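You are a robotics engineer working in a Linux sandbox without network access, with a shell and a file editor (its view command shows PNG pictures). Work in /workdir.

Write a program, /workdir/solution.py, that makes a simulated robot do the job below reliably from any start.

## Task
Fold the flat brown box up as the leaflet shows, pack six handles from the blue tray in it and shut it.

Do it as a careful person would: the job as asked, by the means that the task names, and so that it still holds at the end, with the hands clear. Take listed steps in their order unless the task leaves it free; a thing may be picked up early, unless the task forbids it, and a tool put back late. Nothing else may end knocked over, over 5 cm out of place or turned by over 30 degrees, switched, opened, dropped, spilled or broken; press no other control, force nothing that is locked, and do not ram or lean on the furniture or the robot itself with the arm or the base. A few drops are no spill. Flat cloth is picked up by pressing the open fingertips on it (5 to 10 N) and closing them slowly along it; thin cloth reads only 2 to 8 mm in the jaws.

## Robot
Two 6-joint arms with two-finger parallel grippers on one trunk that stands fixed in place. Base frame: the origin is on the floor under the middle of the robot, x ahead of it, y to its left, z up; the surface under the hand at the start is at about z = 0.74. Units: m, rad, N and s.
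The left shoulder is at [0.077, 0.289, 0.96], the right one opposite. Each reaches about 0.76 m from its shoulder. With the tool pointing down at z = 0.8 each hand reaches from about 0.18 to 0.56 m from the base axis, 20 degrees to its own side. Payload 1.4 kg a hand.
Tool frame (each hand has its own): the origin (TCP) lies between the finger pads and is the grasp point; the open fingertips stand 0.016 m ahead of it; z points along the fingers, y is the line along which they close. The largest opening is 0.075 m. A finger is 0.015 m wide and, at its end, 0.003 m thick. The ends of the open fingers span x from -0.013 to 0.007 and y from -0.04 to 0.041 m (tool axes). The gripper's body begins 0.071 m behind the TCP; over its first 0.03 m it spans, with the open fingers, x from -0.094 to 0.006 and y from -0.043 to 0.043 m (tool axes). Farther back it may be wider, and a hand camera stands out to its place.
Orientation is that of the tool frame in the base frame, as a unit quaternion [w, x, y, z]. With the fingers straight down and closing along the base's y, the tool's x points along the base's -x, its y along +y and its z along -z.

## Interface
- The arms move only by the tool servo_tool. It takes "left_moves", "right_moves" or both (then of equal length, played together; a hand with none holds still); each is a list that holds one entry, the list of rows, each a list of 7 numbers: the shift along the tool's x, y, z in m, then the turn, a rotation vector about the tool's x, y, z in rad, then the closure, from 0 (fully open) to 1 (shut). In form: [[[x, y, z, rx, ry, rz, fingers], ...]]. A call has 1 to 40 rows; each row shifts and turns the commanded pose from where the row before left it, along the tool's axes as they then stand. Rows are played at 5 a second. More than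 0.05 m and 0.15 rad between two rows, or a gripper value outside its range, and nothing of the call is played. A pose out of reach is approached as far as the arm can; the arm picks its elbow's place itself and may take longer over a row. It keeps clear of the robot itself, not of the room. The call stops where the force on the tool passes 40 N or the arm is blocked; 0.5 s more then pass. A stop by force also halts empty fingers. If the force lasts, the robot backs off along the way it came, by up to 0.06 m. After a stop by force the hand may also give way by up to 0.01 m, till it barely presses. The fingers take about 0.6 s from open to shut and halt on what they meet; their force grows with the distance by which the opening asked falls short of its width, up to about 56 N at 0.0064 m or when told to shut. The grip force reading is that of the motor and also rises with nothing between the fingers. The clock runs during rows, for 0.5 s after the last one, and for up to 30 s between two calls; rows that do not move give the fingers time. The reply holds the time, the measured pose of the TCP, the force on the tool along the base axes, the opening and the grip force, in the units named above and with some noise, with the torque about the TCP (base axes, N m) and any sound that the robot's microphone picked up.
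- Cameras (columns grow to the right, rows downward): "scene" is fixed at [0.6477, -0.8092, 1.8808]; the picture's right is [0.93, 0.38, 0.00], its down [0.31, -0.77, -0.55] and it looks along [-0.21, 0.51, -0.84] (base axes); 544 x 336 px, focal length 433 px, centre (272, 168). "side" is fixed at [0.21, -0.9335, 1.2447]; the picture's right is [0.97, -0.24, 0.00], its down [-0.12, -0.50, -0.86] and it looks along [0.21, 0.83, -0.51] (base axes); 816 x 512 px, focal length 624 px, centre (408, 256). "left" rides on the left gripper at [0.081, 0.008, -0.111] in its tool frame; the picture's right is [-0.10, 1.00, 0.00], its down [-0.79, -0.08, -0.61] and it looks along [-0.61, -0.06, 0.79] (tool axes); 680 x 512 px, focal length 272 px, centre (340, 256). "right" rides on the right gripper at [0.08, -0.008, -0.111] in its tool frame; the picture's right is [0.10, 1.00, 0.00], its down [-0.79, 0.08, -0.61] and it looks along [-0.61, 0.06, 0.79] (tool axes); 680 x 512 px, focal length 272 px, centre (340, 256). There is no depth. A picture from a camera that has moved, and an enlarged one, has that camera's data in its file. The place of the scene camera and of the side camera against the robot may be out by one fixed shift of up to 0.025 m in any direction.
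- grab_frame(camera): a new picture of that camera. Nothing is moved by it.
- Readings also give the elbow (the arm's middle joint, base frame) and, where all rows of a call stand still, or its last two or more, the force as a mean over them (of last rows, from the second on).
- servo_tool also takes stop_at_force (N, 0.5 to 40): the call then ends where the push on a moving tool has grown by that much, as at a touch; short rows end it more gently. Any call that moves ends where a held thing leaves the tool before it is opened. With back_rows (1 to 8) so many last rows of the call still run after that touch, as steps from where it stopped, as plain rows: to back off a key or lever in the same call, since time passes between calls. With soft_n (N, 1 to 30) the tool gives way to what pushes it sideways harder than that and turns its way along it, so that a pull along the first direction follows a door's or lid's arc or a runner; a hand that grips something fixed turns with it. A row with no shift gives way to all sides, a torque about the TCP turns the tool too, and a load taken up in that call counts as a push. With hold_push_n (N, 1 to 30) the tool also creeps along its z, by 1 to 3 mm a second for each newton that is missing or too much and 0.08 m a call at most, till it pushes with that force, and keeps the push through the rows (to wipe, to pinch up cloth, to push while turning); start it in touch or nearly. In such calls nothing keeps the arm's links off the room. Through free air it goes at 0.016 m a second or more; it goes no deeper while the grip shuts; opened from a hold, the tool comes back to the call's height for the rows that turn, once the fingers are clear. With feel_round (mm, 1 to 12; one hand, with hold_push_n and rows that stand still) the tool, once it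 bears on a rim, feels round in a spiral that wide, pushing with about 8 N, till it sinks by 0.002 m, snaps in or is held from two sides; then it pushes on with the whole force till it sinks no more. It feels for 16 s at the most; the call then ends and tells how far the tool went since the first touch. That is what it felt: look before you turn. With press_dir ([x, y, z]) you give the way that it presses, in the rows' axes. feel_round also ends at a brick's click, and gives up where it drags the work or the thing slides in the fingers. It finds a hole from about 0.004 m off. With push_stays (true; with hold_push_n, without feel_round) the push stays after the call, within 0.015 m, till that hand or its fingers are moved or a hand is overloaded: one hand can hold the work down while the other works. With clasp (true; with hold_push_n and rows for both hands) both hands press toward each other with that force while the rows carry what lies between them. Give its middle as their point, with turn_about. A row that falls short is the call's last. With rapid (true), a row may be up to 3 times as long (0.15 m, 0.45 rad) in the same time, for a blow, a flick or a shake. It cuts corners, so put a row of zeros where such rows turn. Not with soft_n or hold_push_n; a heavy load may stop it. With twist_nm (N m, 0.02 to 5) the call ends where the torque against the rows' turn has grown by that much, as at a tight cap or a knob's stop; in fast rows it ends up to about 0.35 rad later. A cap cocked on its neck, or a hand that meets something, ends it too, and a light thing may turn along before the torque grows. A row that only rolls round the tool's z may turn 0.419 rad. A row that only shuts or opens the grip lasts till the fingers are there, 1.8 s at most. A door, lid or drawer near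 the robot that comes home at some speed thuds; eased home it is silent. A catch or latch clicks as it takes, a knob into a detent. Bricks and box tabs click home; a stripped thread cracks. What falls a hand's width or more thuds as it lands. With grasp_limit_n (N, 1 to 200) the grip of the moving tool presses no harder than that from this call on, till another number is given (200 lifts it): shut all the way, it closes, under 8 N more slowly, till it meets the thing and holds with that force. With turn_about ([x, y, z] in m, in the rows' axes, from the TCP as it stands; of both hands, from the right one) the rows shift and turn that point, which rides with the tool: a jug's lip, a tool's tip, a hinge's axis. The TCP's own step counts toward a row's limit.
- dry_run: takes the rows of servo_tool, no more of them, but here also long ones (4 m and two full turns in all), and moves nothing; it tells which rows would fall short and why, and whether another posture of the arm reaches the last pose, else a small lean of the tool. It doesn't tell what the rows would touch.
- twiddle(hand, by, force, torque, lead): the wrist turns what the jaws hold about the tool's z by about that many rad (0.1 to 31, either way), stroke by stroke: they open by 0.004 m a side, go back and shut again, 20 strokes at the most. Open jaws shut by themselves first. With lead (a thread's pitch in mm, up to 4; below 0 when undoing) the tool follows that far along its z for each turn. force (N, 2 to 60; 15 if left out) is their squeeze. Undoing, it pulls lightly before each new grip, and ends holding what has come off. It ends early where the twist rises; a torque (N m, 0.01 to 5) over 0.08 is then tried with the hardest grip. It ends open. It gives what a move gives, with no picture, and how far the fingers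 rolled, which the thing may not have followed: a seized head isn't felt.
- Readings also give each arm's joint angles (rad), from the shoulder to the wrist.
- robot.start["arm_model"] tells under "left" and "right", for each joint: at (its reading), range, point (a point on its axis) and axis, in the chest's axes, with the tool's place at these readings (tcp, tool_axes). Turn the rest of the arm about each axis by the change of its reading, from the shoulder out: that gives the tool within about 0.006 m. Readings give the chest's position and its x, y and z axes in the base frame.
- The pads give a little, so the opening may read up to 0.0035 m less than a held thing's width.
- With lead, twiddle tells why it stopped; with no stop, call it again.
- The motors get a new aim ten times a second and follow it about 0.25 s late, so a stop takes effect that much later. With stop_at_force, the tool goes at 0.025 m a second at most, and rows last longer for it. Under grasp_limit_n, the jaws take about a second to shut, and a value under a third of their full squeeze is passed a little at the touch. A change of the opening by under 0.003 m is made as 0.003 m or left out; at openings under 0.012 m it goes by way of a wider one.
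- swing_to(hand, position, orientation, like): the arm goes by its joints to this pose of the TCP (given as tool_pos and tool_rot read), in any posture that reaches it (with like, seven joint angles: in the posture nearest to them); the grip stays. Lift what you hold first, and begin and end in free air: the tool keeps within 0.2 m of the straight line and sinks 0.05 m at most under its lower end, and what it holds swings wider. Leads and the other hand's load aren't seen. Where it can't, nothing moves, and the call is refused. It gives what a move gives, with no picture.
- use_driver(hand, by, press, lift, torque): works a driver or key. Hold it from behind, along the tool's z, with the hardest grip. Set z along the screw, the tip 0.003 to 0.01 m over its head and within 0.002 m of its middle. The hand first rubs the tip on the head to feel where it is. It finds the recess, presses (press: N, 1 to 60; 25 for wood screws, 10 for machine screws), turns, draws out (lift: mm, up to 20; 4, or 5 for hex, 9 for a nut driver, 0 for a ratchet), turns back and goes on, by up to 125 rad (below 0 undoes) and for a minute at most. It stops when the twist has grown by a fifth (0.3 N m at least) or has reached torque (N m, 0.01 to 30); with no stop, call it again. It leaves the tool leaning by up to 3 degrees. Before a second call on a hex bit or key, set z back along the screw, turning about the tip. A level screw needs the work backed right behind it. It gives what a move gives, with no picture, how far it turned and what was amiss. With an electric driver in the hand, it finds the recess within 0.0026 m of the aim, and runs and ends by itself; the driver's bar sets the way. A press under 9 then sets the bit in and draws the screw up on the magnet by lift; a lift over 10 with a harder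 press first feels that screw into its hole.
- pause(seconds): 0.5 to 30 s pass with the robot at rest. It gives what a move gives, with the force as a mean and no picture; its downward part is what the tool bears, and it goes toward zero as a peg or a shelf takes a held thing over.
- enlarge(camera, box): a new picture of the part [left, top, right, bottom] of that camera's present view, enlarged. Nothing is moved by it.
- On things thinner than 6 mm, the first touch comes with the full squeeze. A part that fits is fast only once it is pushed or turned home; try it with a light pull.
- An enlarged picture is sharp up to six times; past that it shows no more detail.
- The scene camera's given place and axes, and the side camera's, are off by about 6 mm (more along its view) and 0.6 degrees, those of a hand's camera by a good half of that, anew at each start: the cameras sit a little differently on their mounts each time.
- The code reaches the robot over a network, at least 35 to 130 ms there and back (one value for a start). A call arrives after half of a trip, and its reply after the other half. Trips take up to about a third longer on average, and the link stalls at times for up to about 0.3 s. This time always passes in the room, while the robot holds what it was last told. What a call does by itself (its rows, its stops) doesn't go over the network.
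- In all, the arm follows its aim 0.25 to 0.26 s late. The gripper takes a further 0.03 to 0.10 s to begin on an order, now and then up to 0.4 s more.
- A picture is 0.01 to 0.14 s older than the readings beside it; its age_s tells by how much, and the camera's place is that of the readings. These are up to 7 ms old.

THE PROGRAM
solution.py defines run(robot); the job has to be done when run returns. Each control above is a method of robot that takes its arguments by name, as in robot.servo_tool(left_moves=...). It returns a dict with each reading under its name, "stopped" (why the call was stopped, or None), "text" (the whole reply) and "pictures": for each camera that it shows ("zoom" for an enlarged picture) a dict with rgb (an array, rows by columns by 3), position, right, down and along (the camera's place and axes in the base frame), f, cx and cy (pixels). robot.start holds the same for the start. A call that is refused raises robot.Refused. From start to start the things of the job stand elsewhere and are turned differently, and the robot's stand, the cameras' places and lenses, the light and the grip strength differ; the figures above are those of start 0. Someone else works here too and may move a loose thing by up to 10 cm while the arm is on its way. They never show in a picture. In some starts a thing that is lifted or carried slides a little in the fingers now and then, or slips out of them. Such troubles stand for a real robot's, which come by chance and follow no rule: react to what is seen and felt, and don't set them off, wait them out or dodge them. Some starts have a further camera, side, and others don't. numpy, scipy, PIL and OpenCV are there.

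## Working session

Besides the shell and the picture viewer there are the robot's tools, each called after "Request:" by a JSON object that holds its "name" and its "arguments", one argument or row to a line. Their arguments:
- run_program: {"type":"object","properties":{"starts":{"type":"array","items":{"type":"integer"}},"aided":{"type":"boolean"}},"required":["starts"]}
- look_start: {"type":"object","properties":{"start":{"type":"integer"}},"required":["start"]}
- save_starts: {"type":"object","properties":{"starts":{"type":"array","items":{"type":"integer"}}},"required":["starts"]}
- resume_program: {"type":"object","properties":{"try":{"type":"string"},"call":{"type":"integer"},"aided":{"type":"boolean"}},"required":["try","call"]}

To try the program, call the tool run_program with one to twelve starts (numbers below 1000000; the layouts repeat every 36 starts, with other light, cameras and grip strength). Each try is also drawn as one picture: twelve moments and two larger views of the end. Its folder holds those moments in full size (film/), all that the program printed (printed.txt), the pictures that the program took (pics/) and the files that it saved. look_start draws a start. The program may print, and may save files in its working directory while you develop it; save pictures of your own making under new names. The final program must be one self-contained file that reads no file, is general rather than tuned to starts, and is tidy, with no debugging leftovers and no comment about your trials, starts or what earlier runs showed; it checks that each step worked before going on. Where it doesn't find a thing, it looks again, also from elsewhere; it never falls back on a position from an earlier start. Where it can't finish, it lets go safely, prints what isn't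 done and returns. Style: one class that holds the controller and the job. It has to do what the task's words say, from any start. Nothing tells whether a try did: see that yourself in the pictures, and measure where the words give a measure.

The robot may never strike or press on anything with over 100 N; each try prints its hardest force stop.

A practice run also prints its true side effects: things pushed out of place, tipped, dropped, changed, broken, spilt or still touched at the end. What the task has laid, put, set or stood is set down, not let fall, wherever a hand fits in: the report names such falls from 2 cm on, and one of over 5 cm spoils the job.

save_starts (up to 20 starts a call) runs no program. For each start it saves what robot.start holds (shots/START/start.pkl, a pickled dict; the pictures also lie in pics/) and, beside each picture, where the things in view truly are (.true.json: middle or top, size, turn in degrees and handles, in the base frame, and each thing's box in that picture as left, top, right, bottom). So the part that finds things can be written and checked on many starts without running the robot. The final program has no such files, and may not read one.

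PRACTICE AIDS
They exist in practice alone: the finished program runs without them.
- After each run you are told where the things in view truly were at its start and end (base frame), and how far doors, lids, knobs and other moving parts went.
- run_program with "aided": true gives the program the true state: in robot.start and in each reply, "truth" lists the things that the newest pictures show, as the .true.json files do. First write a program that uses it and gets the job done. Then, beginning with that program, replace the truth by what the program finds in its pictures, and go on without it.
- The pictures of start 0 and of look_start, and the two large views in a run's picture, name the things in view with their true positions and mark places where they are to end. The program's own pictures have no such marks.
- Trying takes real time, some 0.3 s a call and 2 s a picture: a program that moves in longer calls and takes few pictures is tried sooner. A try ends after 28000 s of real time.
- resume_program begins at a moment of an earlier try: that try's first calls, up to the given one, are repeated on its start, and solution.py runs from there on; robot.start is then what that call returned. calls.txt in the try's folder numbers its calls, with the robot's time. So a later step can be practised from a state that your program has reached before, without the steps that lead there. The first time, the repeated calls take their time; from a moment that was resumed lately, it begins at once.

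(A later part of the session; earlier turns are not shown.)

```bash
cd /workdir; sed -n 1,420p solution.py
```

```text
"""Folds a flat mailer box, packs the six handles from the blue tray into it and shuts it.

Lengths are in metres and hinge angles in degrees, except where a name or a docstring says millimetres.
The box frame has its origin on the table under the middle of the base, u toward the side wall that is
farther from the robot, v toward the front wall and z up.
"""
import collections
import itertools
import re

import cv2
import numpy as np
from scipy.ndimage import map_coordinates
from scipy.spatial.distance import cdist
from scipy.spatial.transform import Rotation

A, inv, norm, rad, deg = np.array, np.linalg.inv, np.linalg.norm, np.radians, np.degrees
TABLE = 0.74
UP = A([0, 0, 1.0])
NEXT, LAST = A([1, 2, 0]), A([2, 0, 1])


# ---------------------------------------------------------------- geometry

def mm(*values):
    return A(values, float) / 1000


def unit(vector):
    return A(vector, float) / norm(vector)


def cross(a, b):
    a, b = np.asarray(a), np.asarray(b)
    return a.take(NEXT, -1) * b.take(LAST, -1) - a.take(LAST, -1) * b.take(NEXT, -1)


def rot(vector):
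    return cv2.Rodrigues(A(vector, float))[0]


def rotvec(R):
    return Rotation.from_matrix(R).as_rotvec()


def pose(point=(0, 0, 0), R=np.eye(3)):
    T = np.eye(4)
    T[:3, :3], T[:3, 3] = R, point
    return T


def move(T, points):
    return A(points) @ T[:3, :3].T + T[:3, 3]


def turn_about(point, vector):
    R = rot(vector)
    return pose(point - R @ point, R)


def axes(z, x):
    z = unit(z)
    x = unit(A(x, float) - np.dot(x, z) * z)
    return np.c_[x, cross(z, x), z]


def raised(T, millimetres):
    return pose(UP * millimetres / 1000) @ T


def difference(T, T0):
    """The shift and the turn that lead from T0 to T, in the axes that both are given in."""
    return np.r_[T[:3, 3] - T0[:3, 3], rotvec(T[:3, :3] @ T0[:3, :3].T)]


def nudged(T, change):
    return pose(T[:3, 3] + change[:3], rot(change[3:]) @ T[:3, :3])


def place_pose(place):
    return pose([place[0], place[1], TABLE], rot(UP * place[2]))


# ---------------------------------------------------------------- the arms

HANDS = ('left', 'right')
SHOULDER = {'left': A([0.06, 0.3, 0.96]), 'right': A([0.06, -0.3, 0.96])}
UPPER_ARM, FOREARM, FOREARM_BEND = 0.264, 0.2523, 0.2405
WRIST_RANGE = A([1.536, 1.536, 2.059])
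LEAST_SLACK = 0.016  # nearer to full stretch, the readings no longer tell where the hand is
STIFFNESS = A([80, 80, 80, 10, 10, 10.0])
MOST_GIVE = (0.1, 0.26)  # a command that lies much farther from the tool (m, rad) counts as a blocked arm
TIP = pose([0, 0, 0.016])
PLATE_CORNER, POST = A([0.178, 0.46, 0.873]), A([0.057, 0.3, 0.972, 0.084])


def forward(hand, q):
    """The TCP's pose for the six joint angles."""
    out, across = A([np.cos(q[0]), np.sin(q[0]), 0]), A([-np.sin(q[0]), np.cos(q[0]), 0])
    way = lambda pitch: np.sin(pitch) * out + np.cos(pitch) * UP
    link = way(q[1] + q[2] + q[3])
    wrist = SHOULDER[hand] + 0.02 * out + UPPER_ARM * way(q[1]) + FOREARM * way(q[1] + q[2]
                                                                                - FOREARM_BEND) + 0.074 * link
    z = np.cos(q[4]) * link + np.sin(q[4]) * across
    x = rot(z * q[5]) @ cross(across, link)
    return pose(wrist + 0.1665 * z + 0.044 * x, np.c_[x, cross(z, x), z])


def joint_angles(hand, T, offsets=0):
    """The joint angles for one or many poses of the TCP, the room left to the limits and the slack in the arm."""
    x, z = T[..., :3, 0], T[..., :3, 2]
    wrist = T[..., :3, 3] - 0.1665 * z - 0.044 * x - SHOULDER[hand]
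    heading = np.arctan2(wrist[..., 1], wrist[..., 0])
    out = np.stack([np.cos(heading), np.sin(heading), 0 * heading], -1)
    dot = lambda a, b: np.sum(a * b, -1)
    pitch = np.arctan2(dot(z, out), z[..., 2]) % (2 * np.pi)
    ahead, above = dot(wrist, out) - 0.02 - 0.074 * np.sin(pitch), wrist[..., 2] - 0.074 * np.cos(pitch)
    span = np.hypot(ahead, above)
    bend = np.arccos(np.clip((span ** 2 - UPPER_ARM ** 2 - FOREARM ** 2) / (2 * UPPER_ARM * FOREARM), -1, 1))
    lift = np.arctan2(ahead, above) - np.arctan2(FOREARM * np.sin(bend), UPPER_ARM + FOREARM * np.cos(bend))
    level = np.cos(pitch)[..., None] * out - np.sin(pitch)[..., None] * UP
    q = np.stack([heading, lift, bend + FOREARM_BEND, pitch - lift - bend - FOREARM_BEND,
                  np.arcsin(np.clip(dot(z, cross(UP, out)), -1, 1)),
                  np.arctan2(dot(cross(level, x), z), dot(level, x))], -1) - offsets
    slack = UPPER_ARM + FOREARM - span
    return q, np.minimum.reduce([(WRIST_RANGE - abs(q[..., 3:])).min(-1), 3.05 - q[..., 2], 8 * slack - 0.03]), slack


def posture(hand, T):
    """The joint angles for a pose of the TCP, with the joints' places and the Jacobian there."""
    q, room, slack = joint_angles(hand, T)
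    out, across = A([np.cos(q[0]), np.sin(q[0]), 0]), A([-np.sin(q[0]), np.cos(q[0]), 0])
    way = lambda pitch: np.sin(pitch) * out + np.cos(pitch) * UP
    shoulder, link = SHOULDER[hand] + 0.02 * out, way(q[1:4].sum())
    wrist = move(T, [-0.044, 0, -0.1665])
    joints = A([SHOULDER[hand], shoulder, shoulder + UPPER_ARM * way(q[1]), wrist - 0.074 * link, wrist, wrist])
    shafts = A([UP, across, across, across, cross(link, across), T[:3, 2]])
    return dict(q=q, J=np.c_[cross(shafts, T[:3, 3] - joints), shafts].T, joints=joints, room=float(room), slack=slack)


def eased(hand, T, slack=LEAST_SLACK, room=0.07):
    """The pose, leant about the TCP as far as the arm needs to reach it."""
    for _ in range(40):
        arm = posture(hand, T)
        beyond = arm['q'][3:] - np.clip(arm['q'][3:], room - WRIST_RANGE, WRIST_RANGE - room)
        if arm['slack'] > slack and not beyond.any():
            break
        T = turn_about(T[:3, 3], -rad(1.5) * arm['J'][3:] @ np.r_[0, arm['slack'] <= slack, 0, np.sign(beyond)]) @ T
    return T


# An arm's errors: the offsets of its six joint readings, and a shift of the whole arm.
JOINT_OFFSET = rad([0, -1.7, 2.3, 0, 0, 0])
JOINT_SPREAD = rad([0.5, 0.5, 0.5, 2.5, 2.5, 2.5])
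SAG, SAG_LEVER = A([0, 0.09, -0.03, 0.09, 0.09, 0]), A([0, 0.33, 0.2, 0.03, 0, 0])
FINGER_SET = pose(mm(-1.1, -0.3, 0.7))


def sag(T, J):
    """How far each joint bends under the hand's weight, beyond what is usual."""
    weight = np.r_[-UP, cross(UP, T[:3, :3] @ [-0.04, 0, -0.1])]
    return SAG * (J.T @ weight - SAG_LEVER)


def true_tool(hand, reading, errors):
    """Where the TCP is when it is read at this pose."""
    arm = posture(hand, reading)
    return pose(errors[6:]) @ forward(hand, arm['q'] + errors[:6] + sag(reading, arm['J'])) @ FINGER_SET


HAND_BALLS = A([
    (0, 0, 8, 7), (-4, 0, -8, 11), (-14, 0, -2, 6), (-22, 0, -14, 8), (-8, 0, -28, 17), (-32, 0, -32, 11),
    (-12, 0, -50, 25), (-45, 0, -50, 22),
    (-78, 0, -52, 17), (-12, 25, -75, 20), (-12, -25, -75, 20), (-45, 25, -75, 20), (-45, -25, -75, 20),
    (-78, 25, -78, 20), (-78, -25, -78, 20), (-44, 0, -110, 34), (-44, 0, -145, 34), (-44, 0, -178, 34),
    (20, 0, -118, 10), (50, 0, -115, 10), (80, 0, -111, 20)]) / 1000
ARM_MARGIN = np.repeat(mm(-3, 4, -5, 12), (15, 3, 3, 13))[:, None] * [0, 0, 0, 1]
BODY_MARGIN = np.repeat(mm(-5, 2, -15, -9, -18, -5), (7, 8, 3, 2, 1, 3))[:, None] * [0, 0, 0, 1]


def arm_balls(hand, T):
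    """Balls (x, y, z, radius) that cover the hand and its arm."""
    arm = posture(hand, T)
    _, shoulder, elbow, knuckle, wrist, _ = arm['joints']
    shaft, back = arm['J'][3:, 4], cross(unit(knuckle - elbow), arm['J'][3:, 3])
    balls = [[*(wrist + 0.05 * shaft), 0.035], [*(knuckle + 0.045 * shaft + 0.02 * unit(wrist - knuckle)), 0.03],
             [*knuckle, 0.04]]
    balls += [[*(elbow + (knuckle - elbow) * t + back * 0.058 * (1 - t)), 0.035] for t in np.linspace(0, 0.85, 6)]
    balls += [[*(shoulder + (elbow - shoulder) * t), 0.042] for t in np.linspace(0.4, 1, 4)]
    return np.vstack([np.c_[move(T, HAND_BALLS[:, :3]), HAND_BALLS[:, 3]], balls])


def clearance(balls, others):
    balls, others = balls.reshape(-1, 4), others.reshape(-1, 4)
    return float(((cdist(balls[:, :3], others[:, :3]) - others[:, 3]).min(1, initial=1) - balls[:, 3]).min())


def arm_clearance(balls, others):
    """How far two arms stay from where the robot would stop them."""
    return clearance(balls + ARM_MARGIN, others + ARM_MARGIN)


def body_clearance(balls):
    """How far an arm stays from the plate and the post that it stands on."""
    hand = abs(balls[..., :24, :] + BODY_MARGIN)
    beyond = hand[..., :3] - PLATE_CORNER
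    plate = norm(np.maximum(beyond, 0), axis=-1) + np.minimum(beyond.max(-1), 0) - hand[..., 3]
    post = np.hypot(norm(hand[..., :2] - POST[:2], axis=-1),
                    np.maximum(hand[..., 2] - POST[2], 0)) - POST[3] - hand[..., 3]
    return float(min(plate.min(), post.min()))


def give(arm, force, lever):
    """How far the joints' commands lead while the hand pushes at a lever from the TCP, and the share allowed."""
    lead = arm['J'].T @ np.r_[force, cross(lever, force)] / STIFFNESS
    way = arm['J'] @ lead
    share = 1 / max(1, norm(way[:3]) / MOST_GIVE[0], norm(way[3:]) / MOST_GIVE[1])
    return lead * share, share

# ---------------------------------------------------------------- the blank

CARD = 0.0028


def blank_panels():
    """The panels of the blank: parent, a point of the crease, the way out from it, outline (mm)."""
    both = lambda half: half + [(-u, v) for u, v in half[::-1]]
    table = {
        'base': (None, (0, 0), 0, both([(86.5, -76.5), (86.5, 76.5)])),
        'front': ('base', (0, 76.5), 90, both([(88, 76.5), (88, 124.7)])),
        'rim': ('front', (0, 124.7), 90, both([(83.3, 124.7), (83, 131.5)])),
        'inner': ('rim', (0, 131.5), 90, both([(83, 131.5), (80.3, 176.5)])),
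        'back': ('base', (0, -76.5), -90, both([(86.5, -124.7), (86.5, -76.5)])),
        'lid': ('back', (0, -124.7), -90, both([(82, -267), (82, -124.7)])),
        'flap': ('lid', (0, -267), -90, both([(64.7, -305), (77, -267)])),
    }
    for name, k in (('far', 1), ('near', -1)):
        flip = lambda points: [(k * u, v) for u, v in points][::k]
        table[name + ' side'] = ('base', (k * 86.5, 0), 90 - 90 * k,
                                 flip([(86.5, -73.1), (134.4, -73.1), (134.4, 73.1), (86.5, 73.1)]))
        table[name + ' front ear'] = (name + ' side', (k * 110, 73.1), 90,
                                      flip([(89.5, 73.1), (132, 73.1), (132, 113), (122, 132), (89.5, 132)]))
        table[name + ' back ear'] = (name + ' side', (k * 110, -73.1), -90,
                                     flip([(89.5, -127), (122, -127), (132, -107), (132, -73.1), (89.5, -73.1)]))
        table[name + ' wing'] = ('lid', (k * 82, -200), 90 - 90 * k,
                                 flip([(82, -258), (121.3, -243), (121.3, -173), (113, -156), (105, -143),
                                       (95, -133), (82, -127.5)]))
    panels = {}
    for name, (parent, point, way, outline) in table.items():
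        corners = np.c_[A(outline) / 1000, np.full(len(outline), CARD / 2)]
        panels[name] = dict(parent=parent, point=A([point[0] / 1000, point[1] / 1000, CARD / 2]), way=rad(way),
                            axis=cross(rot(UP * rad(way))[:, 0], UP), corners=corners,
                            chain=(panels[parent]['chain'] + [name]) if parent else [])
    return panels


PANELS = blank_panels()
NAMES = list(PANELS)
HINGES = NAMES[1:]
# How far each kind of panel may be folded, and the step in which it is searched.
SWINGS = dict(side=(0, 112, 2), ear=(-12, 115, 3), wing=(-12, 115, 3),
              flap=(-24, 115, 3), front=(0, 98, 2), rim=(0, 100, 3),
              inner=(-5, 112, 3), back=(0, 100, 2), lid=(-10, 135, 1.5))
# The rim's and the inner wall's angles on their way from flat to doubled over.
CURLS = ((0, 0), (9, 7), (30, 15), (57, 32), (70, 65), (82, 98))


def edge_samples(step=0.005):
    """Points along every panel's outline and along the slots: place, direction, panel, kind."""
    rows = []
    for k, (name, panel) in enumerate(PANELS.items()):
        creases = [p for n, p in PANELS.items() if p['parent'] and name in (n, p['parent'])]
        lines = [(a, b, None) for a, b in zip(panel['corners'], np.roll(panel['corners'], -1, 0))]
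        if name == 'base':
            lines += [(A([u, 0.0698, CARD]), A([u + 0.034, 0.0698, CARD]), SLOT) for u in (-0.064, 0.030)]
        for a, b, kind in lines:
            length = norm(b - a)
            folded = any(max(norm(cross(q - p['point'], p['axis'])) for q in (a, b)) < 0.001
                         for p in creases)
            count = int(length / step)
            for t in (np.arange(count) + 0.5) / max(count, 1):
                point = a + (b - a) * t
                if name == 'inner' and point[1] > 0.176 and 0.03 < abs(point[0]) < 0.064:
                    point = point + [0, 0.0025, 0]
                rows.append([*point, *(b - a) / length, k, kind or (CREASE if folded else CUT)])
    rows = A(rows)
    return rows[:, :3], rows[:, 3:6], rows[:, 6].astype(int), rows[:, 7].astype(int)


CREASE, CUT, SLOT = range(3)
EDGE_POINT, EDGE_WAY, EDGE_PANEL, EDGE_KIND = edge_samples()


def face_samples(name, step=0.014):
    """Points spread over a panel's face."""
    corners = PANELS[name]['corners'][:, :2]
    grid = itertools.product(*[np.arange(low + step / 2, high, step)
                               for low, high in zip(corners.min(0), corners.max(0))])
    return A([(u, v, CARD / 2)
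              for u, v in grid if cv2.pointPolygonTest(np.float32(corners), (u, v), False) > 0]).reshape(-1, 3)


PANEL_POINTS = {name: np.vstack([EDGE_POINT[EDGE_PANEL == k], face_samples(name)]) for k, name in enumerate(NAMES)}


def carried_by(hinge):
    return [k for k, name in enumerate(NAMES) if hinge in PANELS[name]['chain']]


def panel_poses(B, angles):
    """For each panel, the map from the flat blank to where it is now."""
    poses = {'base': B}
    for name in HINGES:
        panel = PANELS[name]
        poses[name] = poses[panel['parent']] @ turn_about(panel['point'], panel['axis'] * rad(angles[name]))
    return poses


def behind(lengths, angles, short, roll):
    """Where a leaning fingertip backs a row of panels, this far short of their end (mm, first crease's frame)."""
    way = lambda angle: A([np.cos(rad(angle)), np.sin(rad(angle))])
    totals = np.cumsum(angles)
    end = [0, 1.4] + way(totals) @ lengths
    return end - short * way(max(totals[-1], 100 + roll)) + 1.4 * way(totals[-1] - 90)


CORNERS = A([np.pad(panel['corners'], ((0, 7 - len(panel['corners'])), (0, 0)), 'edge') for panel in PANELS.values()])
INWARD = cross(UP, np.roll(CORNERS, -1, 1) - CORNERS)


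def card_hits(poses, eye, points):
    """For each panel, how far along the ray from eye to each point it is met (1 is at the point)."""
    origin, rays = (eye - poses[:, None, :3, 3]) @ poses[:, :3, :3], (points - eye) @ poses[:, :3, :3]
    t = (CARD / 2 - origin[..., 2]) / (rays[..., 2] + 1e-12)
    inside = INWARD @ (origin + rays * t[..., None]).transpose(0, 2, 1) >= np.sum(CORNERS * INWARD, 2, keepdims=True)
    return np.where(inside.all(1) & (t > 0), t, np.inf)


# ---------------------------------------------------------------- the pictures

def colours(picture):
    """Adds the colour planes that the searches use."""
    rgb = cv2.GaussianBlur(picture['rgb'].astype(np.float32), (0, 0), 0.8)
    red, green, blue = rgb[..., 0], rgb[..., 1], rgb[..., 2]
    orange = (red - blue > 0.64 * red + 2) & (green < 0.63 * red)
    brown = (red - blue > 0.2 * red + 3) & (green > blue) & ~orange
    hue = (green - (red + blue) / 2) / np.maximum(red - blue, 8) - np.maximum(red - 150, 0) / 1600
    return dict(picture, hue=hue, light=np.log(rgb.mean(2) + 6), brown=brown,
                orange=orange, blue=blue - red > 0.3 * blue + 5, warmth=(red - blue) / (red + 1))


def wood_colour(view):
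    """The table's hue, warmth and light in a picture that shows a good deal of it; card is yellower and paler."""
    hue = cv2.GaussianBlur(view['hue'], (0, 0), 2)
    lit = cv2.erode(np.uint8(view['brown'] & (view['warmth'] > 0.36)), np.ones((11, 11))) > 0
    counts, steps = np.histogram(hue[lit], 50, (-0.25, 0.25))
    first = np.argmax(counts > min(1500, counts.max() / 4))
    wood = lit & (abs(hue - steps[first + counts[first:first + 5].argmax()] - 0.005) < 0.025)
    return [float(np.median(view[plane][wood])) for plane in ('hue', 'warmth', 'light')]


def prepare(view, wood, mount, gap):
    """Adds how much each pixel looks like card (1) or like what lies behind it (-1), and what may hide the card."""
    black = (view['warmth'] < wood[1] - 0.2) & (view['light'] < wood[2] - 0.35) & ~view['blue']
    lit = np.clip((view['light'] - wood[2] + 1.5) / 0.6, 0, 1)
    hidden = cv2.morphologyEx(np.uint8(black & (lit > 0.1)), cv2.MORPH_OPEN, np.ones((5, 5)))
    for k in (1, -1):
        cv2.fillConvexPoly(hidden,
                           cv2.convexHull(np.int32(pixels(view, mount, (FINGER + [0, gap / 2, 0]) * [1, k, 1]))), 1)
    other = cv2.dilate(hidden | (view['orange'] & (lit > 0.8)), np.ones((5, 5)))
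    card = lit * np.clip(np.minimum((view['hue'] - wood[0]) / 0.04 - 1,
                                    (view['warmth'] - wood[1] + 0.2) / 0.05), -1.2, 1.2)
    shrunk = lambda plane: cv2.resize(plane, None, fx=0.25, fy=0.25, interpolation=cv2.INTER_AREA)
    grip = np.clip((view['warmth'] - wood[1] - 0.07) / 0.07, -1, 1) * np.where(view['orange'], lit, lit ** 3)
    return dict(view, card=card, other=other, handle=np.where(hidden > 0, 0, grip),
                coarse=np.clip(1.5 * shrunk(card), -1, 1) * shrunk(1 - other))


def pixels(view, C, points):
    local = (A(points) - C[:3, 3]) @ C[:3, :3]
    return local[..., :2] / np.maximum(local[..., 2:], 1e-3) * view['f'] + [view['cx'], view['cy']]


def sample(plane, uv, outside=None):
    """A plane's values at pixel places; beyond its border, the nearest ones or a given value."""
    border = dict(borderMode=cv2.BORDER_REPLICATE) if outside is None else dict(borderValue=outside)
    if not uv.size:
        return np.zeros(uv.shape[:-1])
    places = np.float32(np.clip(uv, -1e4, 1e4) - 0.5).reshape(-1, uv.shape[-2], 2)
    plane = plane.view(np.uint8) if plane.dtype == bool else plane
    return cv2.remap(plane, places, None, cv2.INTER_LINEAR, **border).reshape(uv.shape[:-1])


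def silhouette(view, C, B, angles):
    """Which pixels of the coarse picture the box covers."""
    poses = inv(C) @ A(list(panel_poses(B, angles).values()))
    local = CORNERS @ poses[:, :3, :3].transpose(0, 2, 1) + poses[:, None, :3, 3]
    mask = np.zeros(view['coarse'].shape, np.uint8)
    for corners in local[local[..., 2].max(1) > 0.02]:
        if corners[:, 2].min() < 0.02:
            corners = np.linspace(corners, np.roll(corners, -1, 0), 12, axis=1).reshape(-1, 3)
            corners = corners[corners[:, 2] > 0.02]
        uv = corners[:, :2] / corners[:, 2:] * view['f'] + [view['cx'], view['cy']]
        cv2.fillConvexPoly(mask, np.int32(uv * 2 - 4), 1, shift=3)
    return mask > 0


def visible_edges(view, C, B, angles, only=None):
    """The card's edges that this camera should see: outlines against the table, and cut edges before card."""
    poses = A(list(panel_poses(B, angles).values()))
    index = np.arange(len(EDGE_KIND)) if only is None else np.flatnonzero(np.isin(EDGE_PANEL, only))
    T = poses[EDGE_PANEL[index]]
    point = np.einsum('nij,nj->ni', T[:, :3, :3], EDGE_POINT[index]) + T[:, :3, 3]
    way, normal = np.einsum('nij,nj->ni', T[:, :3, :3], EDGE_WAY[index]), T[:, :3, 2]
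    eye = C[:3, 3]
    ray = point - eye
    across = cross(way, ray)
    across /= norm(across, axis=1, keepdims=True)
    across *= np.sign(np.sum(across * cross(way, normal), 1) + 1e-12)[:, None]
    rim = point + normal * (CARD / 2 * np.sign(np.sum(normal * across, 1)))[:, None]
```

```bash
cd /workdir; sed -n 636,1180p solution.py
```

```text
def camera_pose(picture):
    return pose(picture['position'], np.c_[picture['right'], picture['down'], picture['along']])


# ---------------------------------------------------------------- the controller and the job

ERRORS = {'left': slice(0, 9), 'right': slice(9, 18)}
PARK = {'left': pose([0.27, 0.27, 0.96], axes(-UP, [-1, 0, 0])),
        'right': pose([0.27, -0.33, 0.96], axes(-UP, [-1, 0, 0]))}
LOCAL_SPREAD = np.r_[[0.0008] * 3, [rad(0.35)] * 3]
TRAVEL_HEIGHT, THINGS_TOP = TABLE + 0.11, TABLE + 0.032
MAP_STEP = 0.005
MAP = np.stack(np.meshgrid(np.arange(0.15, 0.8, MAP_STEP), np.arange(-0.7, 0.4, MAP_STEP),
                           TABLE, indexing='ij'), -1)[:, :, 0]
# Where the box is best within the arms' reach (x, y, turn): for the work on its walls, on its lid and on its near wing.
WALL_STATION, LID_STATION, WING_STATION = A([0.39, -0.185,
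                                             rad(4)]), A([0.41, -0.11, rad(-26)]), A([0.44, -0.14, rad(-12)])
FULL_WIDTH = 75
# How far across itself an edge is sought in each round of a fit (pixels), and from where the whole box is seen.
CLOSE, ROUGH = (14, 8, 5, 3, 3), (44, 30, 20, 12, 8, 5, 3, 3)
VANTAGES = (('right', (-125, -40, 225), 0, 25), ('left', (-60, 170, 205), -60, 25))
CALIBRATION = {'right': (((0, 0, 130), -UP, [-1, 0, 0]), ((0, -30, 100), [0.3, 0, -1], [0, -1, 0]),
                         ((0, -30, 100), [0, 0.3, -1], [-0.3, 1, 0])),
               'left': (((0, 110, 110), [0, -0.4, -1], [-1, 0, 0]), ((0, 130, 100), [0, -0.5, -1], [-0.3, 1, 0]))}
EARS = ['far front ear', 'far back ear', 'near back ear', 'near front ear']
LID, WINGS = ['back', 'lid', 'flap'], ['far wing', 'near wing']
FRONT = ['front', 'rim', 'inner', 'far front ear', 'near front ear']
LOCKED = dict(front=89.5, rim=82, inner=98)
# Where a tab may be pinched (on the flat blank, mm), a way along its crease, and the fingers' leans from that way.
PINCHES = {'flap': ([(0, -284)], (1, 0), (90, 78, 102, 66, 114))}
for _side, _k in (('far', 1), ('near', -1)):
    PINCHES[_side + ' wing'] = ([(_k * 107, -231), (_k * 107, -200)], (0, 1), (0, 15, 30, 45, 60, 75))
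    for _end, _j in (('front', 1), ('back', -1)):
        PINCHES['%s %s ear' % (_side, _end)] = ([(_k * 108.5, _j * 111)], (-_k, 0), (0, 12, -12, 24, 36))
# Rolling the inner wall over: the inner fingertip's x and z, the roll, the outer one's x, and the push inward and down.
ROLL_OVER = ((-15, 73, -36, 18, 5, 3), (-22, 69, -36, 18, 4.5, 4),
             (-26, 63, -35, 16, 4, 5.5), (-29, 56, -33, 12, 3.5, 6.5),
             (-31, 48, -29, 8, 3, 8), (-31, 40, -22, 5, 3, 8.5))
SQUEEZE = ((-31, 32, -15, 4, 8.5), (-30, 25, -8, 3, 8), (-28, 18, -2, 2, 7), (-24, 12, 0, 2, 5))
# Sliding down under the lid to its crease: the back wall's and the lid's angle, the way gone, the roll and the push.
SLIDE_UNDER = ((7, 7, 20, -42, 1), (10, 14, 32, -46, 1), (12, 24, 48, -52, 1),
               (14, 35, 62, -58, 1), (16, 45, 74, -62, 1),
               (16, 52, 86, -62, 1), (15, 55, 104, -62, 1), (14, 56, 123, -62, 1.6),
               (13, 56, 140, -62, 2), (14, 52, 154, -62, 2.5))
# Standing the back wall up: the fingertips' x, z and roll, and their push inward and up.
STAND_UP = ((47, 34, -60, 3, 1.5), (40, 38, -58, 4, 1.5),
            (31, 40, -54, 4.5, 1), (21, 40, -50, 5, 0.5), (11, 39, -46, 5, 0),
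            (1, 38, -42, 5, 0), (1, 38, -42, 5, 0))
# Spreading the fingers behind the lid: the upper fingertip's x and z, the roll and the opening.
SPREADING = ((2, 56, -50, 24), (-7, 70, -56, 40), (-17, 86, -61, 56))
# Lowering the lid: its angle, and the push ahead and down.
LOWERING = ((30, 2, 1.2), (41, 1.3, 1.8), (51, 0.8, 2.2), (59, 0.6, 2.6), (66, 0.5, 2.8), (66, 0.3, 3))
# Tucking the flap in: the lid's and the flap's angle; the flap is bent in farthest while its edge passes the rim.
TUCKING = ((66, 106), (66, 108), (68.5, 112), (72, 117), (76, 114), (79, 106), (80, 103))
SLOTS = [(u, v) for u in (37, -37) for v in (-40, 36, -2)]

# The ways in which a hand may do a step: for each option its tip poses and its cost. The hand has to clear these points
# of card in its first poses (in all, if checked is None), and pushes with about this force in the loaded ones.
Reach = collections.namedtuple('Reach', 'hand options poses cost card checked force loaded margin',
                               defaults=(np.zeros((0, 3)), None, (0, 0, 0), slice(0), 0.008))
Choice = collections.namedtuple('Choice', 'worth option balls room free')


class Unfinished(Exception):
    """A step that could not be done."""


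class Lost(Exception):
    """The box is not where or how it was thought to be, or a hand met something."""


class BoxPacker:
    """Moves the arms, keeps track of the box and does the job step by step."""

    def __init__(self, robot):
        self.robot, self.reading = robot, robot.start
        self.command = {hand: self.measured(hand) for hand in HANDS}
        self.width = {hand: FULL_WIDTH for hand in HANDS}
        self.trim = {hand: np.zeros(6) for hand in HANDS}
        self.local = {hand: np.zeros(6) for hand in HANDS}
        self.angles = {name: 0.0 for name in HINGES}
        self.extra = {hand: np.zeros(3) for hand in HANDS}
        self.mount, self.wood, self.grasp = {}, {}, {}
        self.clicks, self.adrift, self.calibrated = 0, set(), set()
        self.empty, self.askew, self.loose = SLOTS, [], []
        self.holder, self.chosen, self.shunned = 'left', [], collections.Counter()
        self.free = self.table_edge = None
        self.start_estimate(A([0.43, -0.18, 0]), [0.05, 0.07, 0.25])

    # ------------------------------------------------------------ what is known

    def start_estimate(self, place, spread):
        """Sets up the estimate: each arm's errors, which nearly cancel at the work, and the box's place."""
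        self.state, self.cover = np.r_[np.zeros(18), place], np.diag(np.r_[np.zeros(18), spread] ** 2)
        work = pose([place[0], place[1], TABLE + 0.02], axes(-UP, [-1, 0, 0]))
        for hand, part in ERRORS.items():
            site = work if hand == 'right' else pose([0, 0.15, 0]) @ work
            self.state[part][:6] = JOINT_OFFSET
            spread = np.diag(np.r_[JOINT_SPREAD, [0.004 if hand == 'right' else 0.012] * 3])
            spread[6:, :6] = -posture(hand, site)['J'][:3] * JOINT_SPREAD
            self.state[part][6:] = -posture(hand, site)['J'][:3] @ JOINT_OFFSET
            self.cover[part, part] = spread @ spread.T

    @property
    def B(self):
        return place_pose(self.state[-3:])

    def doubt(self, shift, turn):
        """The box may have moved by about so many millimetres and degrees."""
        self.cover[-3:, -3:] += np.diag([shift / 1000, shift / 1000, rad(turn)]) ** 2

    def read(self, reply):
        self.reading = reply
        self.clicks += reply['text'].count('click')

    def measured(self, hand):
        w, x, y, z = self.reading[hand + '_tool_rot']
        return pose(self.reading[hand + '_tool_pos'], Rotation.from_quat([x, y, z, w]).as_matrix())

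    def gap(self, hand):
        return self.reading[hand + '_finger_gap'] * 1000

    def tool(self, hand):
        return nudged(true_tool(hand, self.measured(hand), self.state[ERRORS[hand]]), self.local[hand])

    def tip(self, hand):
        """The pose of the point between the fingertips, in the box frame."""
        return inv(self.B) @ self.tool(hand) @ TIP

    # ------------------------------------------------------------ moving

    def aim(self, hand, tip, force=(0, 0, 0), at=None):
        """The command that puts the fingertips at tip and lets them push there, or at another point (box frame)."""
        B, errors = self.B, self.state[ERRORS[hand]]
        T = pose(-errors[6:]) @ nudged(B @ tip @ inv(TIP), -self.local[hand]) @ inv(FINGER_SET)
        arm, force = posture(hand, T), B[:3, :3] @ force
        lever = move(B, tip[:3, 3] if at is None else at) - (B @ tip @ inv(TIP))[:3, 3]
        q = arm['q'] - errors[:6] - sag(T, arm['J']) + self.trim[hand] + give(arm, force, lever)[0]
        return eased(hand, forward(hand, q), LEAST_SLACK / 2, 0.01)

    def toward(self, hand, tip):
        """The command for a pose in free air, leant as far as the arm needs."""
        return eased(hand, self.aim(hand, inv(self.B) @ eased(hand, self.B @ tip @ inv(TIP)) @ TIP))

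    def play(self, hand, path, stride=0.04, **options):
        """Plays (command, width in millimetres) pairs, with rows put in between as needed."""
        steps, last = [], self.command[hand]
        for target, width in path:
            step = difference(target, last)
            count = int(max(norm(step[:3]) / stride, norm(step[3:]) / 0.14)) + 1
            steps += [(nudged(last, step * k / count), width) for k in range(1, count + 1)]
            last, self.width[hand] = target, width
        while steps:
            poses = [self.command[hand]] + [T for T, _ in steps[:40]]
            rows = [[*map(float, difference(inv(a) @ b, np.eye(4))), float(np.clip(1 - width / FULL_WIDTH, 0, 1))]
                    for a, b, (_, width) in zip(poses, poses[1:], steps)]
            self.read(self.robot.servo_tool(**{hand + '_moves': [rows]}, **options))
            stopped = self.reading['stopped']
            short = re.search(r'\(row (\d+):.*short by ([\d.]+) m and ([\d.]+) rad', self.reading['text'])
            if stopped:
                self.command[hand] = self.measured(hand)
                if 'force' in stopped or 'blocked' in stopped:
                    raise Lost(stopped)
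                row = re.search(r'row (\d+)', stopped)
                return self.play(hand, steps[max(int(row[1]) - 1, 1) if row else 40:], **options)
            if not short:
                self.command[hand], steps = poses[-1], steps[40:]
                continue
            row, shift, turn = int(short[1]), float(short[2]), float(short[3])
            back = difference(poses[row - 1], poses[row])
            self.command[hand] = nudged(poses[row], back
                                        * min(1, max(shift / (norm(back[:3]) + 1e-6), turn / (norm(back[3:]) + 0.05))))
            self.adrift.add(hand)
            if shift > 0.008 or turn > 0.06:
                raise Lost('out of reach')
            return self.play(hand, steps[row:], **options)

    def go(self, hand, *commands, width=None, rest=0, **options):
        width = self.width[hand] if width is None else width
        self.play(hand, [(T, width) for T in commands + commands[-1:] * rest], **options)

    def grip(self, hand, width, **options):
        self.go(hand, self.command[hand], width=width, **options)

    def wait(self, seconds):
        self.read(self.robot.pause(seconds=seconds))

    def glide(self, hand, target):
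        """Commands that slow down on the way to the target."""
        return [nudged(self.command[hand], difference(target, self.command[hand]) * share)
                for share in (0.45, 0.72, 0.88, 0.96, 1)]

    def travel(self, hand, target, width=None, height=TRAVEL_HEIGHT):
        """Goes through free air to a command: up, across by the joints, and down."""
        lag = difference(self.measured(hand), self.command[hand])
        if norm(lag[3:]) > rad(1.5) or norm(lag[:3]) > 0.02:
            self.command[hand] = self.measured(hand)
        other, ways = HANDS[hand == 'left'], []
        card = self.card_balls(self.card())
        others = A([arm_balls(other, T) for T in (self.measured(other), self.command[other])])
        for rise in (0, 0.04, 0.08, 0.13):
            lifted = lambda T: eased(hand, raised(T, max(0.0, height + rise - T[2, 3]) * 1000))
            q0, q1 = posture(hand, lifted(self.command[hand]))['q'], posture(hand, lifted(target))['q']
            count = int(max(abs(q1 - q0).max() / 0.11, norm(target[:3, 3] - self.command[hand][:3, 3]) / 0.04)) + 1
            across = [lifted(forward(hand, q0 + (q1 - q0) * k / count)) for k in range(count + 1)]
            balls = A([arm_balls(hand, T) for T in across])
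            ways.append((min(0.012, clearance(balls, card), arm_clearance(balls, others), body_clearance(balls))
                         - rise / 100, across))
            if ways[-1][0] > 0.01:
                break
        self.go(hand, *max(ways, key=lambda way: way[0])[1], target, width=width, rest=1)
        if hand in self.adrift:
            self.reset_command(hand, target)

    def reset_command(self, hand, target):
        """After a row has fallen short, the command is not known exactly; a swing in free air sets it anew."""
        try:
            orientation = np.roll(Rotation.from_matrix(target[:3, :3]).as_quat(), 1)
            self.read(self.robot.swing_to(hand=hand, position=target[:3, 3].tolist(), orientation=orientation.tolist()))
            self.adrift.discard(hand)
        except self.robot.Refused:
            pass

    def approach(self, hand, tip, width, height=TRAVEL_HEIGHT):
        self.trim[hand], self.extra[hand] = np.zeros(6), np.zeros(3)
        self.travel(hand, self.toward(hand, tip), width, height)

    def settle(self, hand, tip):
        """Goes to a pose in free air and takes out what the joints' friction leaves of the way."""
        self.go(hand, *self.glide(hand, self.aim(hand, tip)))
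        for _ in range(2):
            miss = difference(tip, self.tip(hand))
            if norm(miss[:2]) < 0.0012 and abs(miss[2]) < 0.003 and norm(miss[3:]) < rad(0.6):
                break
            wanted = posture(hand, self.aim(hand, tip))['q'] - self.trim[hand]
            self.trim[hand] += np.clip(0.7 * (wanted - posture(hand, self.measured(hand))['q']), -0.05, 0.05)
            self.go(hand, self.aim(hand, tip), rest=1)

    def follow(self, hand, tip, at, width, force, limit=4, through=None, **options):
        """One step against springy card: pushes at a point, and learns how much more force the next step needs."""
        self.play(hand, [(self.aim(hand, tip, force + self.extra[hand], at if through is None else through), width)]
                  * 2, **options)
        T = self.B @ tip @ inv(TIP)
        J = posture(hand, T)['J']
        J = self.B[:3, :3].T @ (J[:3] + cross(J[3:].T, move(self.B, at) - T[:3, 3]).T)
        miss = at - move(self.tip(hand) @ inv(tip), at)
        extra = 0.8 * self.extra[hand] + 0.6 * np.linalg.solve(J / STIFFNESS @ J.T, miss)
        self.extra[hand] = extra * min(1, limit / norm(extra))
        return miss

    def lift_off(self, hand, height):
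        """Takes a pressing hand straight up from where it really is."""
        tip = self.tip(hand)
        self.go(hand, self.aim(hand, raised(tip, 6)), self.toward(hand, raised(tip, height)), rest=1)

    def park(self, hand):
        if norm(difference(self.command[hand], PARK[hand])) > 0.01:
            self.travel(hand, PARK[hand], FULL_WIDTH)

    # ------------------------------------------------------------ planning

    def card(self, without=(), **angles):
        """Points on the card as it is folded now, or with some hinges at other angles (box frame)."""
< truncated lines 264-300 >
...in(clearance(real[:reach.checked], card) - reach.margin,
                       min(body_clearance(balls[:len(tips)]), self.room_on_table(real)) - 0.008)
            share = min([1] + [give(posture(hand, T), force, [0, 0, -0.016])[1] for T in tools[reach.loaded]])
            choices.append(Choice(worth + min(free, 0) * 25 + min(free + 0.005, 0) * 50 + share - 1,
                                  option, balls, room, free))
        return sorted(choices, key=lambda choice: -choice.worth)

    def choose(self, reach):
        best = self.rate(reach, 0)[0]
        self.chosen = [(reach.hand, best.option)]
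        return best.option

    def choose_both(self, first, second, cost=lambda one, two: 0):
        """The best options for two hands that work together and have to keep clear of each other."""
        pairs = [(one.worth + two.worth - cost(one.option, two.option), one, two)
                 for one, two in itertools.product(self.rate(first, 0.4), self.rate(second, 0.4))]
        best = (-np.inf,)
        for worth, one, two in sorted(pairs, key=lambda pair: -pair[0]):
            if worth > best[0]:
                free = arm_clearance(one.balls, two.balls)
                best = max(best, (worth + min(free - 0.025, 0) * 10 + min(free - 0.01, 0) * 20, one, two, free),
                           key=lambda pair: pair[0])
        self.chosen = [(first.hand, best[1].option), (second.hand, best[2].option)]
        return best[1].option, best[2].option

    def arrange(self, station, bearing=(), swept=(), reaches=(), slack=0.025):
        """Brings the box as near to a station as the table and the things on it allow, unless it is about there.

        The points in bearing will be pressed on, those in swept must be free for a finger (mm),
        and the arms need room for the reaches.
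        """
        def spread(points, places):
            turned = (points[:, 0]
                      + 1j * points[:, 1]) * np.exp(1j * places[:, 2:]) + places[:, :1] + 1j * places[:, 1:2]
            return np.stack([turned.real, turned.imag])

        def gaps(points, places):
            cells = (spread(points, places) - MAP[0, 0, :2, None, None]) / MAP_STEP
            return map_coordinates(self.free, cells, order=1).min(1, initial=1)

        def distance(places):
            return norm((places - station) * [1, 1, 0.3], axis=1) + abs(places[:, 2] - station[2]) * 0.1

        def cost(places):
            boxes = A([place_pose(place) for place in places])[:, None, None]
            rooms = [self.room(hand, boxes @ options).max(1) for hand, options in tips]
            return distance(places) + 0.6 * sum(np.maximum(0.22 - room, 0) for room in rooms)

        def better_place():
            turns = rad(np.arange(-30, 21, 2)) if self.standing_sides() else here[:, 2]
            places = A(list(itertools.product(np.arange(0.34, 0.53, 0.01), np.arange(-0.32, -0.05, 0.01), turns)))
            fine = borne(here)[0] > 0 and gaps(swept, here)[0] > 0.008
            best, least = None, cost(here)[0] - slack if fine else np.inf
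            for lot in np.array_split(places[distance(places).argsort()], 4 * len(turns)):
                lot = lot[(distance(lot) < least) & (borne(lot) > 0.004)]
                lot = lot[gaps(np.vstack([outline, swept]), lot) > 0.013]
                for share in (0.15, 0.3, 0.5, 0.75):
                    lot = lot[gaps(outline, here + (lot - here) * share) > min(0.01, gaps(outline, here)[0] - 0.003)]
                costs = cost(lot) if len(lot) else [np.inf]
                if min(costs) < least:
                    best, least = lot[np.argmin(costs)], min(costs)
            return best

        tips = [(reach.hand, A([reach.poses(option) for option in reach.options])) for reach in reaches]
        here, card = self.state[None, -3:].copy(), self.card()[::2]
        outline, swept = card[card[:, 2] < 0.04, :2], A(swept).reshape(-1, 2) / 1000
        borne = lambda places: spread(A([(-35, 70), (-25, -80), *bearing]) / 1000, places)[0].min(1) - self.table_edge
        if len(swept) or better_place() is not None:
            self.survey()
            place = better_place()
            if place is not None:
                self.carry(place)

    # ------------------------------------------------------------ looking

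    def picture(self, hand):
        view, gap = colours(self.robot.grab_frame(camera=hand)['pictures'][hand]), self.gap(hand) / 1000
        if hand not in self.mount:
            self.mount[hand] = fit_mount(view, inv(self.measured(hand)) @ camera_pose(view), gap)
            self.wood[hand] = wood_colour(view)
        return dict(prepare(view, self.wood[hand], self.mount[hand], gap), hand=hand, tool=self.measured(hand))

    def cameras(self, views, state=None):
        """The cameras' poses for a state that begins with the tool's passing error in each view."""
        state = np.r_[np.zeros(6 * len(views)), self.state] if state is None else state
        return [nudged(true_tool(view['hand'], view['tool'], state[-21:][ERRORS[view['hand']]]), state[6 * k:6 * k + 6])
                @ self.mount[view['hand']] for k, view in enumerate(views)]

    def fit(self, views, place, angles, hinges, reaches):
        """Fits the box to pictures from a guess, and tells how well the outcome explains them."""
        state = np.r_[np.zeros(6 * len(views)), self.state[:-3], place]
        cover, jump = np.diag(np.r_[np.tile(LOCAL_SPREAD, len(views)) ** 2, np.zeros(21)]), place - self.state[-3:]
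        cover[-21:, -21:] = self.cover
        cover[-3:, -3:] += np.diag(jump ** 2 + norm(jump[:2]) ** 2 * A([0.3, 0.3, 10]))
        parents = [parent for name in hinges for parent in PANELS[name]['chain']]
        free = {name: 8 if name in hinges else 3 if name in parents else 0.5 + (angles[name] > 5) for name in HINGES}
        found = fit_box(views, lambda x: self.cameras(views, x), state, cover, angles, free, reaches)
        shots, box = list(zip(views, self.cameras(views, found['state']))), (place_pose(found['state'][-3:]),
                                                                             found['angles'])
        return dict(found, hinges=hinges, shots=shots,
                    score=sum(area_score(*shot, *box) + edge_score(*shot, *box, None, 2) for shot in shots))

    def interpret(self, views, start, hinges, reaches):
        """The state of the box that explains the pictures best, near this place and with any angles of these hinges."""
        best, score = self.fit(views, start, self.angles, hinges, reaches), lambda found: found['score']
        for _ in range(3):
            shots, place = best['shots'], best['state'][-3:]
            angles = scan_hinges(shots, place_pose(place), best['angles'], hinges)
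            guesses = [(start, angles)] * (angles != best['angles'])
            if best['share'] < 0.85:
                near = [place + A(step) * [0.007, 0.007, rad(3)]
                        for step in itertools.product((0, -1, 1, -2, 2), repeat=3)]
                near.sort(key=lambda tried: 300 * norm((tried - place) * [1, 1, 0.1])
                          - sum(area_score(*shot, place_pose(tried), angles) for shot in shots))
                guesses += [(tried, known) for tried in near[:3] for known in [self.angles] + [angles] * bool(hinges)]
            other = max([best] + [self.fit(views, *guess, hinges, reaches) for guess in guesses], key=score)
            if score(other) < score(best) + 2:
                break
            best = other
        return best

    def accept(self, views, found):
        """Takes over a fit, if enough of the box's edges are where it puts them."""
        if found['share'] < 0.5 or found['good'] < 25:
            raise Lost('the box is not seen as expected')
        self.local.update({view['hand']: found['state'][6 * k:6 * k + 6] for k, view in enumerate(views)})
        self.state, self.cover, self.angles = found['state'][-21:], found['cover'][-21:, -21:], found['angles']

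    def look(self, hand, hinges=(), reaches=CLOSE):
        """Corrects the box's place and its hinges' angles by a picture from where the hand is."""
        views, before = [self.picture(hand)], self.state[-3:].copy()
        self.accept(views, self.interpret(views, before, hinges, reaches))
        if norm((self.state[-3:] - before) * [1, 1, 0.15]) > 0.03 and reaches == CLOSE:
            raise Lost('the box has moved')

    def view_from(self, hand, point, heading, pitch):
        """A picture with the fingertips at a point (box frame, mm), leaning toward a heading."""
        self.park(HANDS[hand == 'left'])
        self.approach(hand, pose(mm(*point), rot(UP * rad(heading)) @ rot([0, -rad(pitch), 0]) @ axes(-UP, [-1, 0, 0])),
                      FULL_WIDTH)
        return self.picture(hand)

    def search(self, views, hinges):
        """The best fit from where the box was last and from wherever else the pictures show much card."""
        last = self.state[-3:]
        fits = [self.interpret(views, last, hinges, ROUGH)]
        if fits[0]['share'] < 0.8 or fits[0]['good'] < 100:
            places = scan_places(list(zip(views, self.cameras(views))), self.card(), last[2])
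            fits += [self.interpret(views, place, hinges, ROUGH) for place in places]
        return max(fits, key=lambda found: found['score'] - norm((found['state'][-3:] - last) * [60, 60, 15]))

    def inspect(self, hinges):
        """Looks for the box from high above with each hand that can, and from elsewhere if it is not found."""
        for shift in ((0, 0, 0), (20, -90, 0), (50, 80, 0)):
            views = [self.view_from(hand, np.add(point, shift), *lean) for hand, point, *lean in VANTAGES
                     if hand == 'right' or hand in self.calibrated]
            self.doubt(6, 3)
            try:
                return self.accept(views, self.search(views, hinges))
            except Lost:
                hinges = [name for name in HINGES if name in hinges or self.angles[name] > 5]
        raise Unfinished('the box is not found')

    def overlook(self, hand, x, y, pitch):
        """A picture from high above, and the camera's pose."""
        self.travel(hand, eased(hand, pose([x, y, TABLE + 0.22], rot([0, -rad(pitch), 0]) @ axes(-UP, [-1, 0, 0]))),
                    FULL_WIDTH)
        view = self.picture(hand)
        return view, self.cameras([view])[0]

    def survey(self):
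        """Maps how far each spot of the table is from the things that stand on it, and finds the table's near edge."""
        seen = {key: np.zeros(MAP.shape[:2], bool) for key in ('brown', 'blue', 'wood')}
        base = move(self.B, mm(*itertools.product((-60, -30, 0, 30, 60), (-50, -25, 0, 25), (3,))))
        self.park('left')
        for hand, x, y, pitch in (('right', 0.42, -0.38, 22), ('right', 0.32, -0.22, 0),
                                  ('right', 0.42, -0.2, 22), ('left', 0.40, 0.08, 12)):
            view, C = self.overlook(hand, x, y, pitch)
            card = pixels(view, C, base)
            card = sample(view['warmth'], card)[sample(view['brown'], card, 0) > 0]
            view['wood'] = view['warmth'] > (0.85 * np.median(card) if len(card) > 5 else np.inf)
            for key in seen:
                seen[key] |= sample(view[key], pixels(view, C, MAP), 0) > 0
        self.park('left')
        xs, ys = MAP[:, 0, 0], MAP[0, :, 1]
        if self.table_edge is None:
            self.table_edge = min(xs[np.argmax(seen['wood'][:, (ys > -0.45) & (ys < 0.05)].mean(1) > 0.7)],
                                  self.state[-3] - 0.12)
        free = cv2.morphologyEx(seen['brown'].astype(np.uint8), cv2.MORPH_CLOSE, np.ones((3, 3)))
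        free |= MAP[..., 0] < self.table_edge + 0.03
        within = (abs(move(inv(self.B), MAP)[..., :2]) < mm(100, 90)).all(2)
        free = ((free | within) & ~seen['blue']).astype(np.uint8)
        self.free = (cv2.distanceTransform(free, cv2.DIST_L2, 5)
                     - cv2.distanceTransform(1 - free, cv2.DIST_L2, 5)) * MAP_STEP

    def calibrate(self, hand, *views):
        """Looks at the blank from several sides, which tells an arm's errors."""
        self.park(HANDS[hand == 'left'])
        for point, z, x in views:
            self.approach(hand, pose(mm(*point), axes(z, x)), FULL_WIDTH)
            self.look(hand, reaches=ROUGH)
        self.calibrated.add(hand)

    # ------------------------------------------------------------ where the fingers go

    @staticmethod
    def crease(name, along=0.0):
        """A frame on the table under a panel's crease, with x pointing out over the panel."""
        panel = PANELS[name]
        return pose(panel['point'] * [1, 1, 0], rot(UP * panel['way'])) @ pose(mm(0, along, 0))

    def fingers_at(self, name, stance, x, z, roll, width=0):
        """Puts the inner fingertip at (x, z) in a crease's frame, and the outer one roll degrees above it.

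        A stance is a place along the crease, the side that the hand faces and its lean along the crease.
        Gives the tip pose, the inner fingertip's place and the opening.
        """
        (along, side, lean), R = stance, rot([0, -rad(roll), 0])
        crease = self.crease(name, along)
        middle = mm(x, 0, z + 6 * abs(np.sin(rad(lean)))) + R @ mm(width / 2, 0, 0)
        return crease @ pose(middle,
                             R @ rot([rad(lean), 0, 0]) @ axes(-UP, [0, side, 0])), move(crease, mm(x, 0, z)), width

    def reach(self, hand, name, spots, leans, keys, **more):
        """The stances at a crease in which a hand may go through the keys (x, z, roll and perhaps the opening)."""
        return Reach(hand, list(itertools.product(spots, (1, -1), leans)),
                     lambda stance: [self.fingers_at(name, stance, *key)[0] for key in keys],
                     lambda stance: abs(stance[2]) / 150 + abs(stance[0] - spots[0]) / 1000,
                     **dict(dict(card=self.card([NAMES[k] for k in carried_by(name)]), loaded=slice(1, None)), **more))

    def press_on(self, hand, tip, force):
        """Comes down slowly on something from just above it, and pushes with a force (box frame)."""
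        force, height = A(force, float), (self.tip(hand)[2, 3] - tip[2, 3]) * 1000
        first = force * min(1, 9 / norm(force))
        self.go(hand, *[self.aim(hand, raised(tip, z)) for z in (10, 6, 3, 0, -3, -6) if z < height],
                *[self.aim(hand, tip, first * share) for share in (0.6, 1, 1)])
        if norm(force) > 9:
            self.go(hand, self.aim(hand, tip, (first + force) / 2), self.aim(hand, tip, force), rest=1)

    # ------------------------------------------------------------ holding and moving the box

    def pin_reach(self, spots, force, sweep=({},),
                  leans=((0, 12), (0, 23), (0, 33), (-15, 20), (-15, 32), (-10, 40), (-25, 25))):
        def tip(option):
            spot, lean, heading = option
            R = axes([-np.tan(rad(lean[0])), -np.tan(rad(lean[1])), -1],
```

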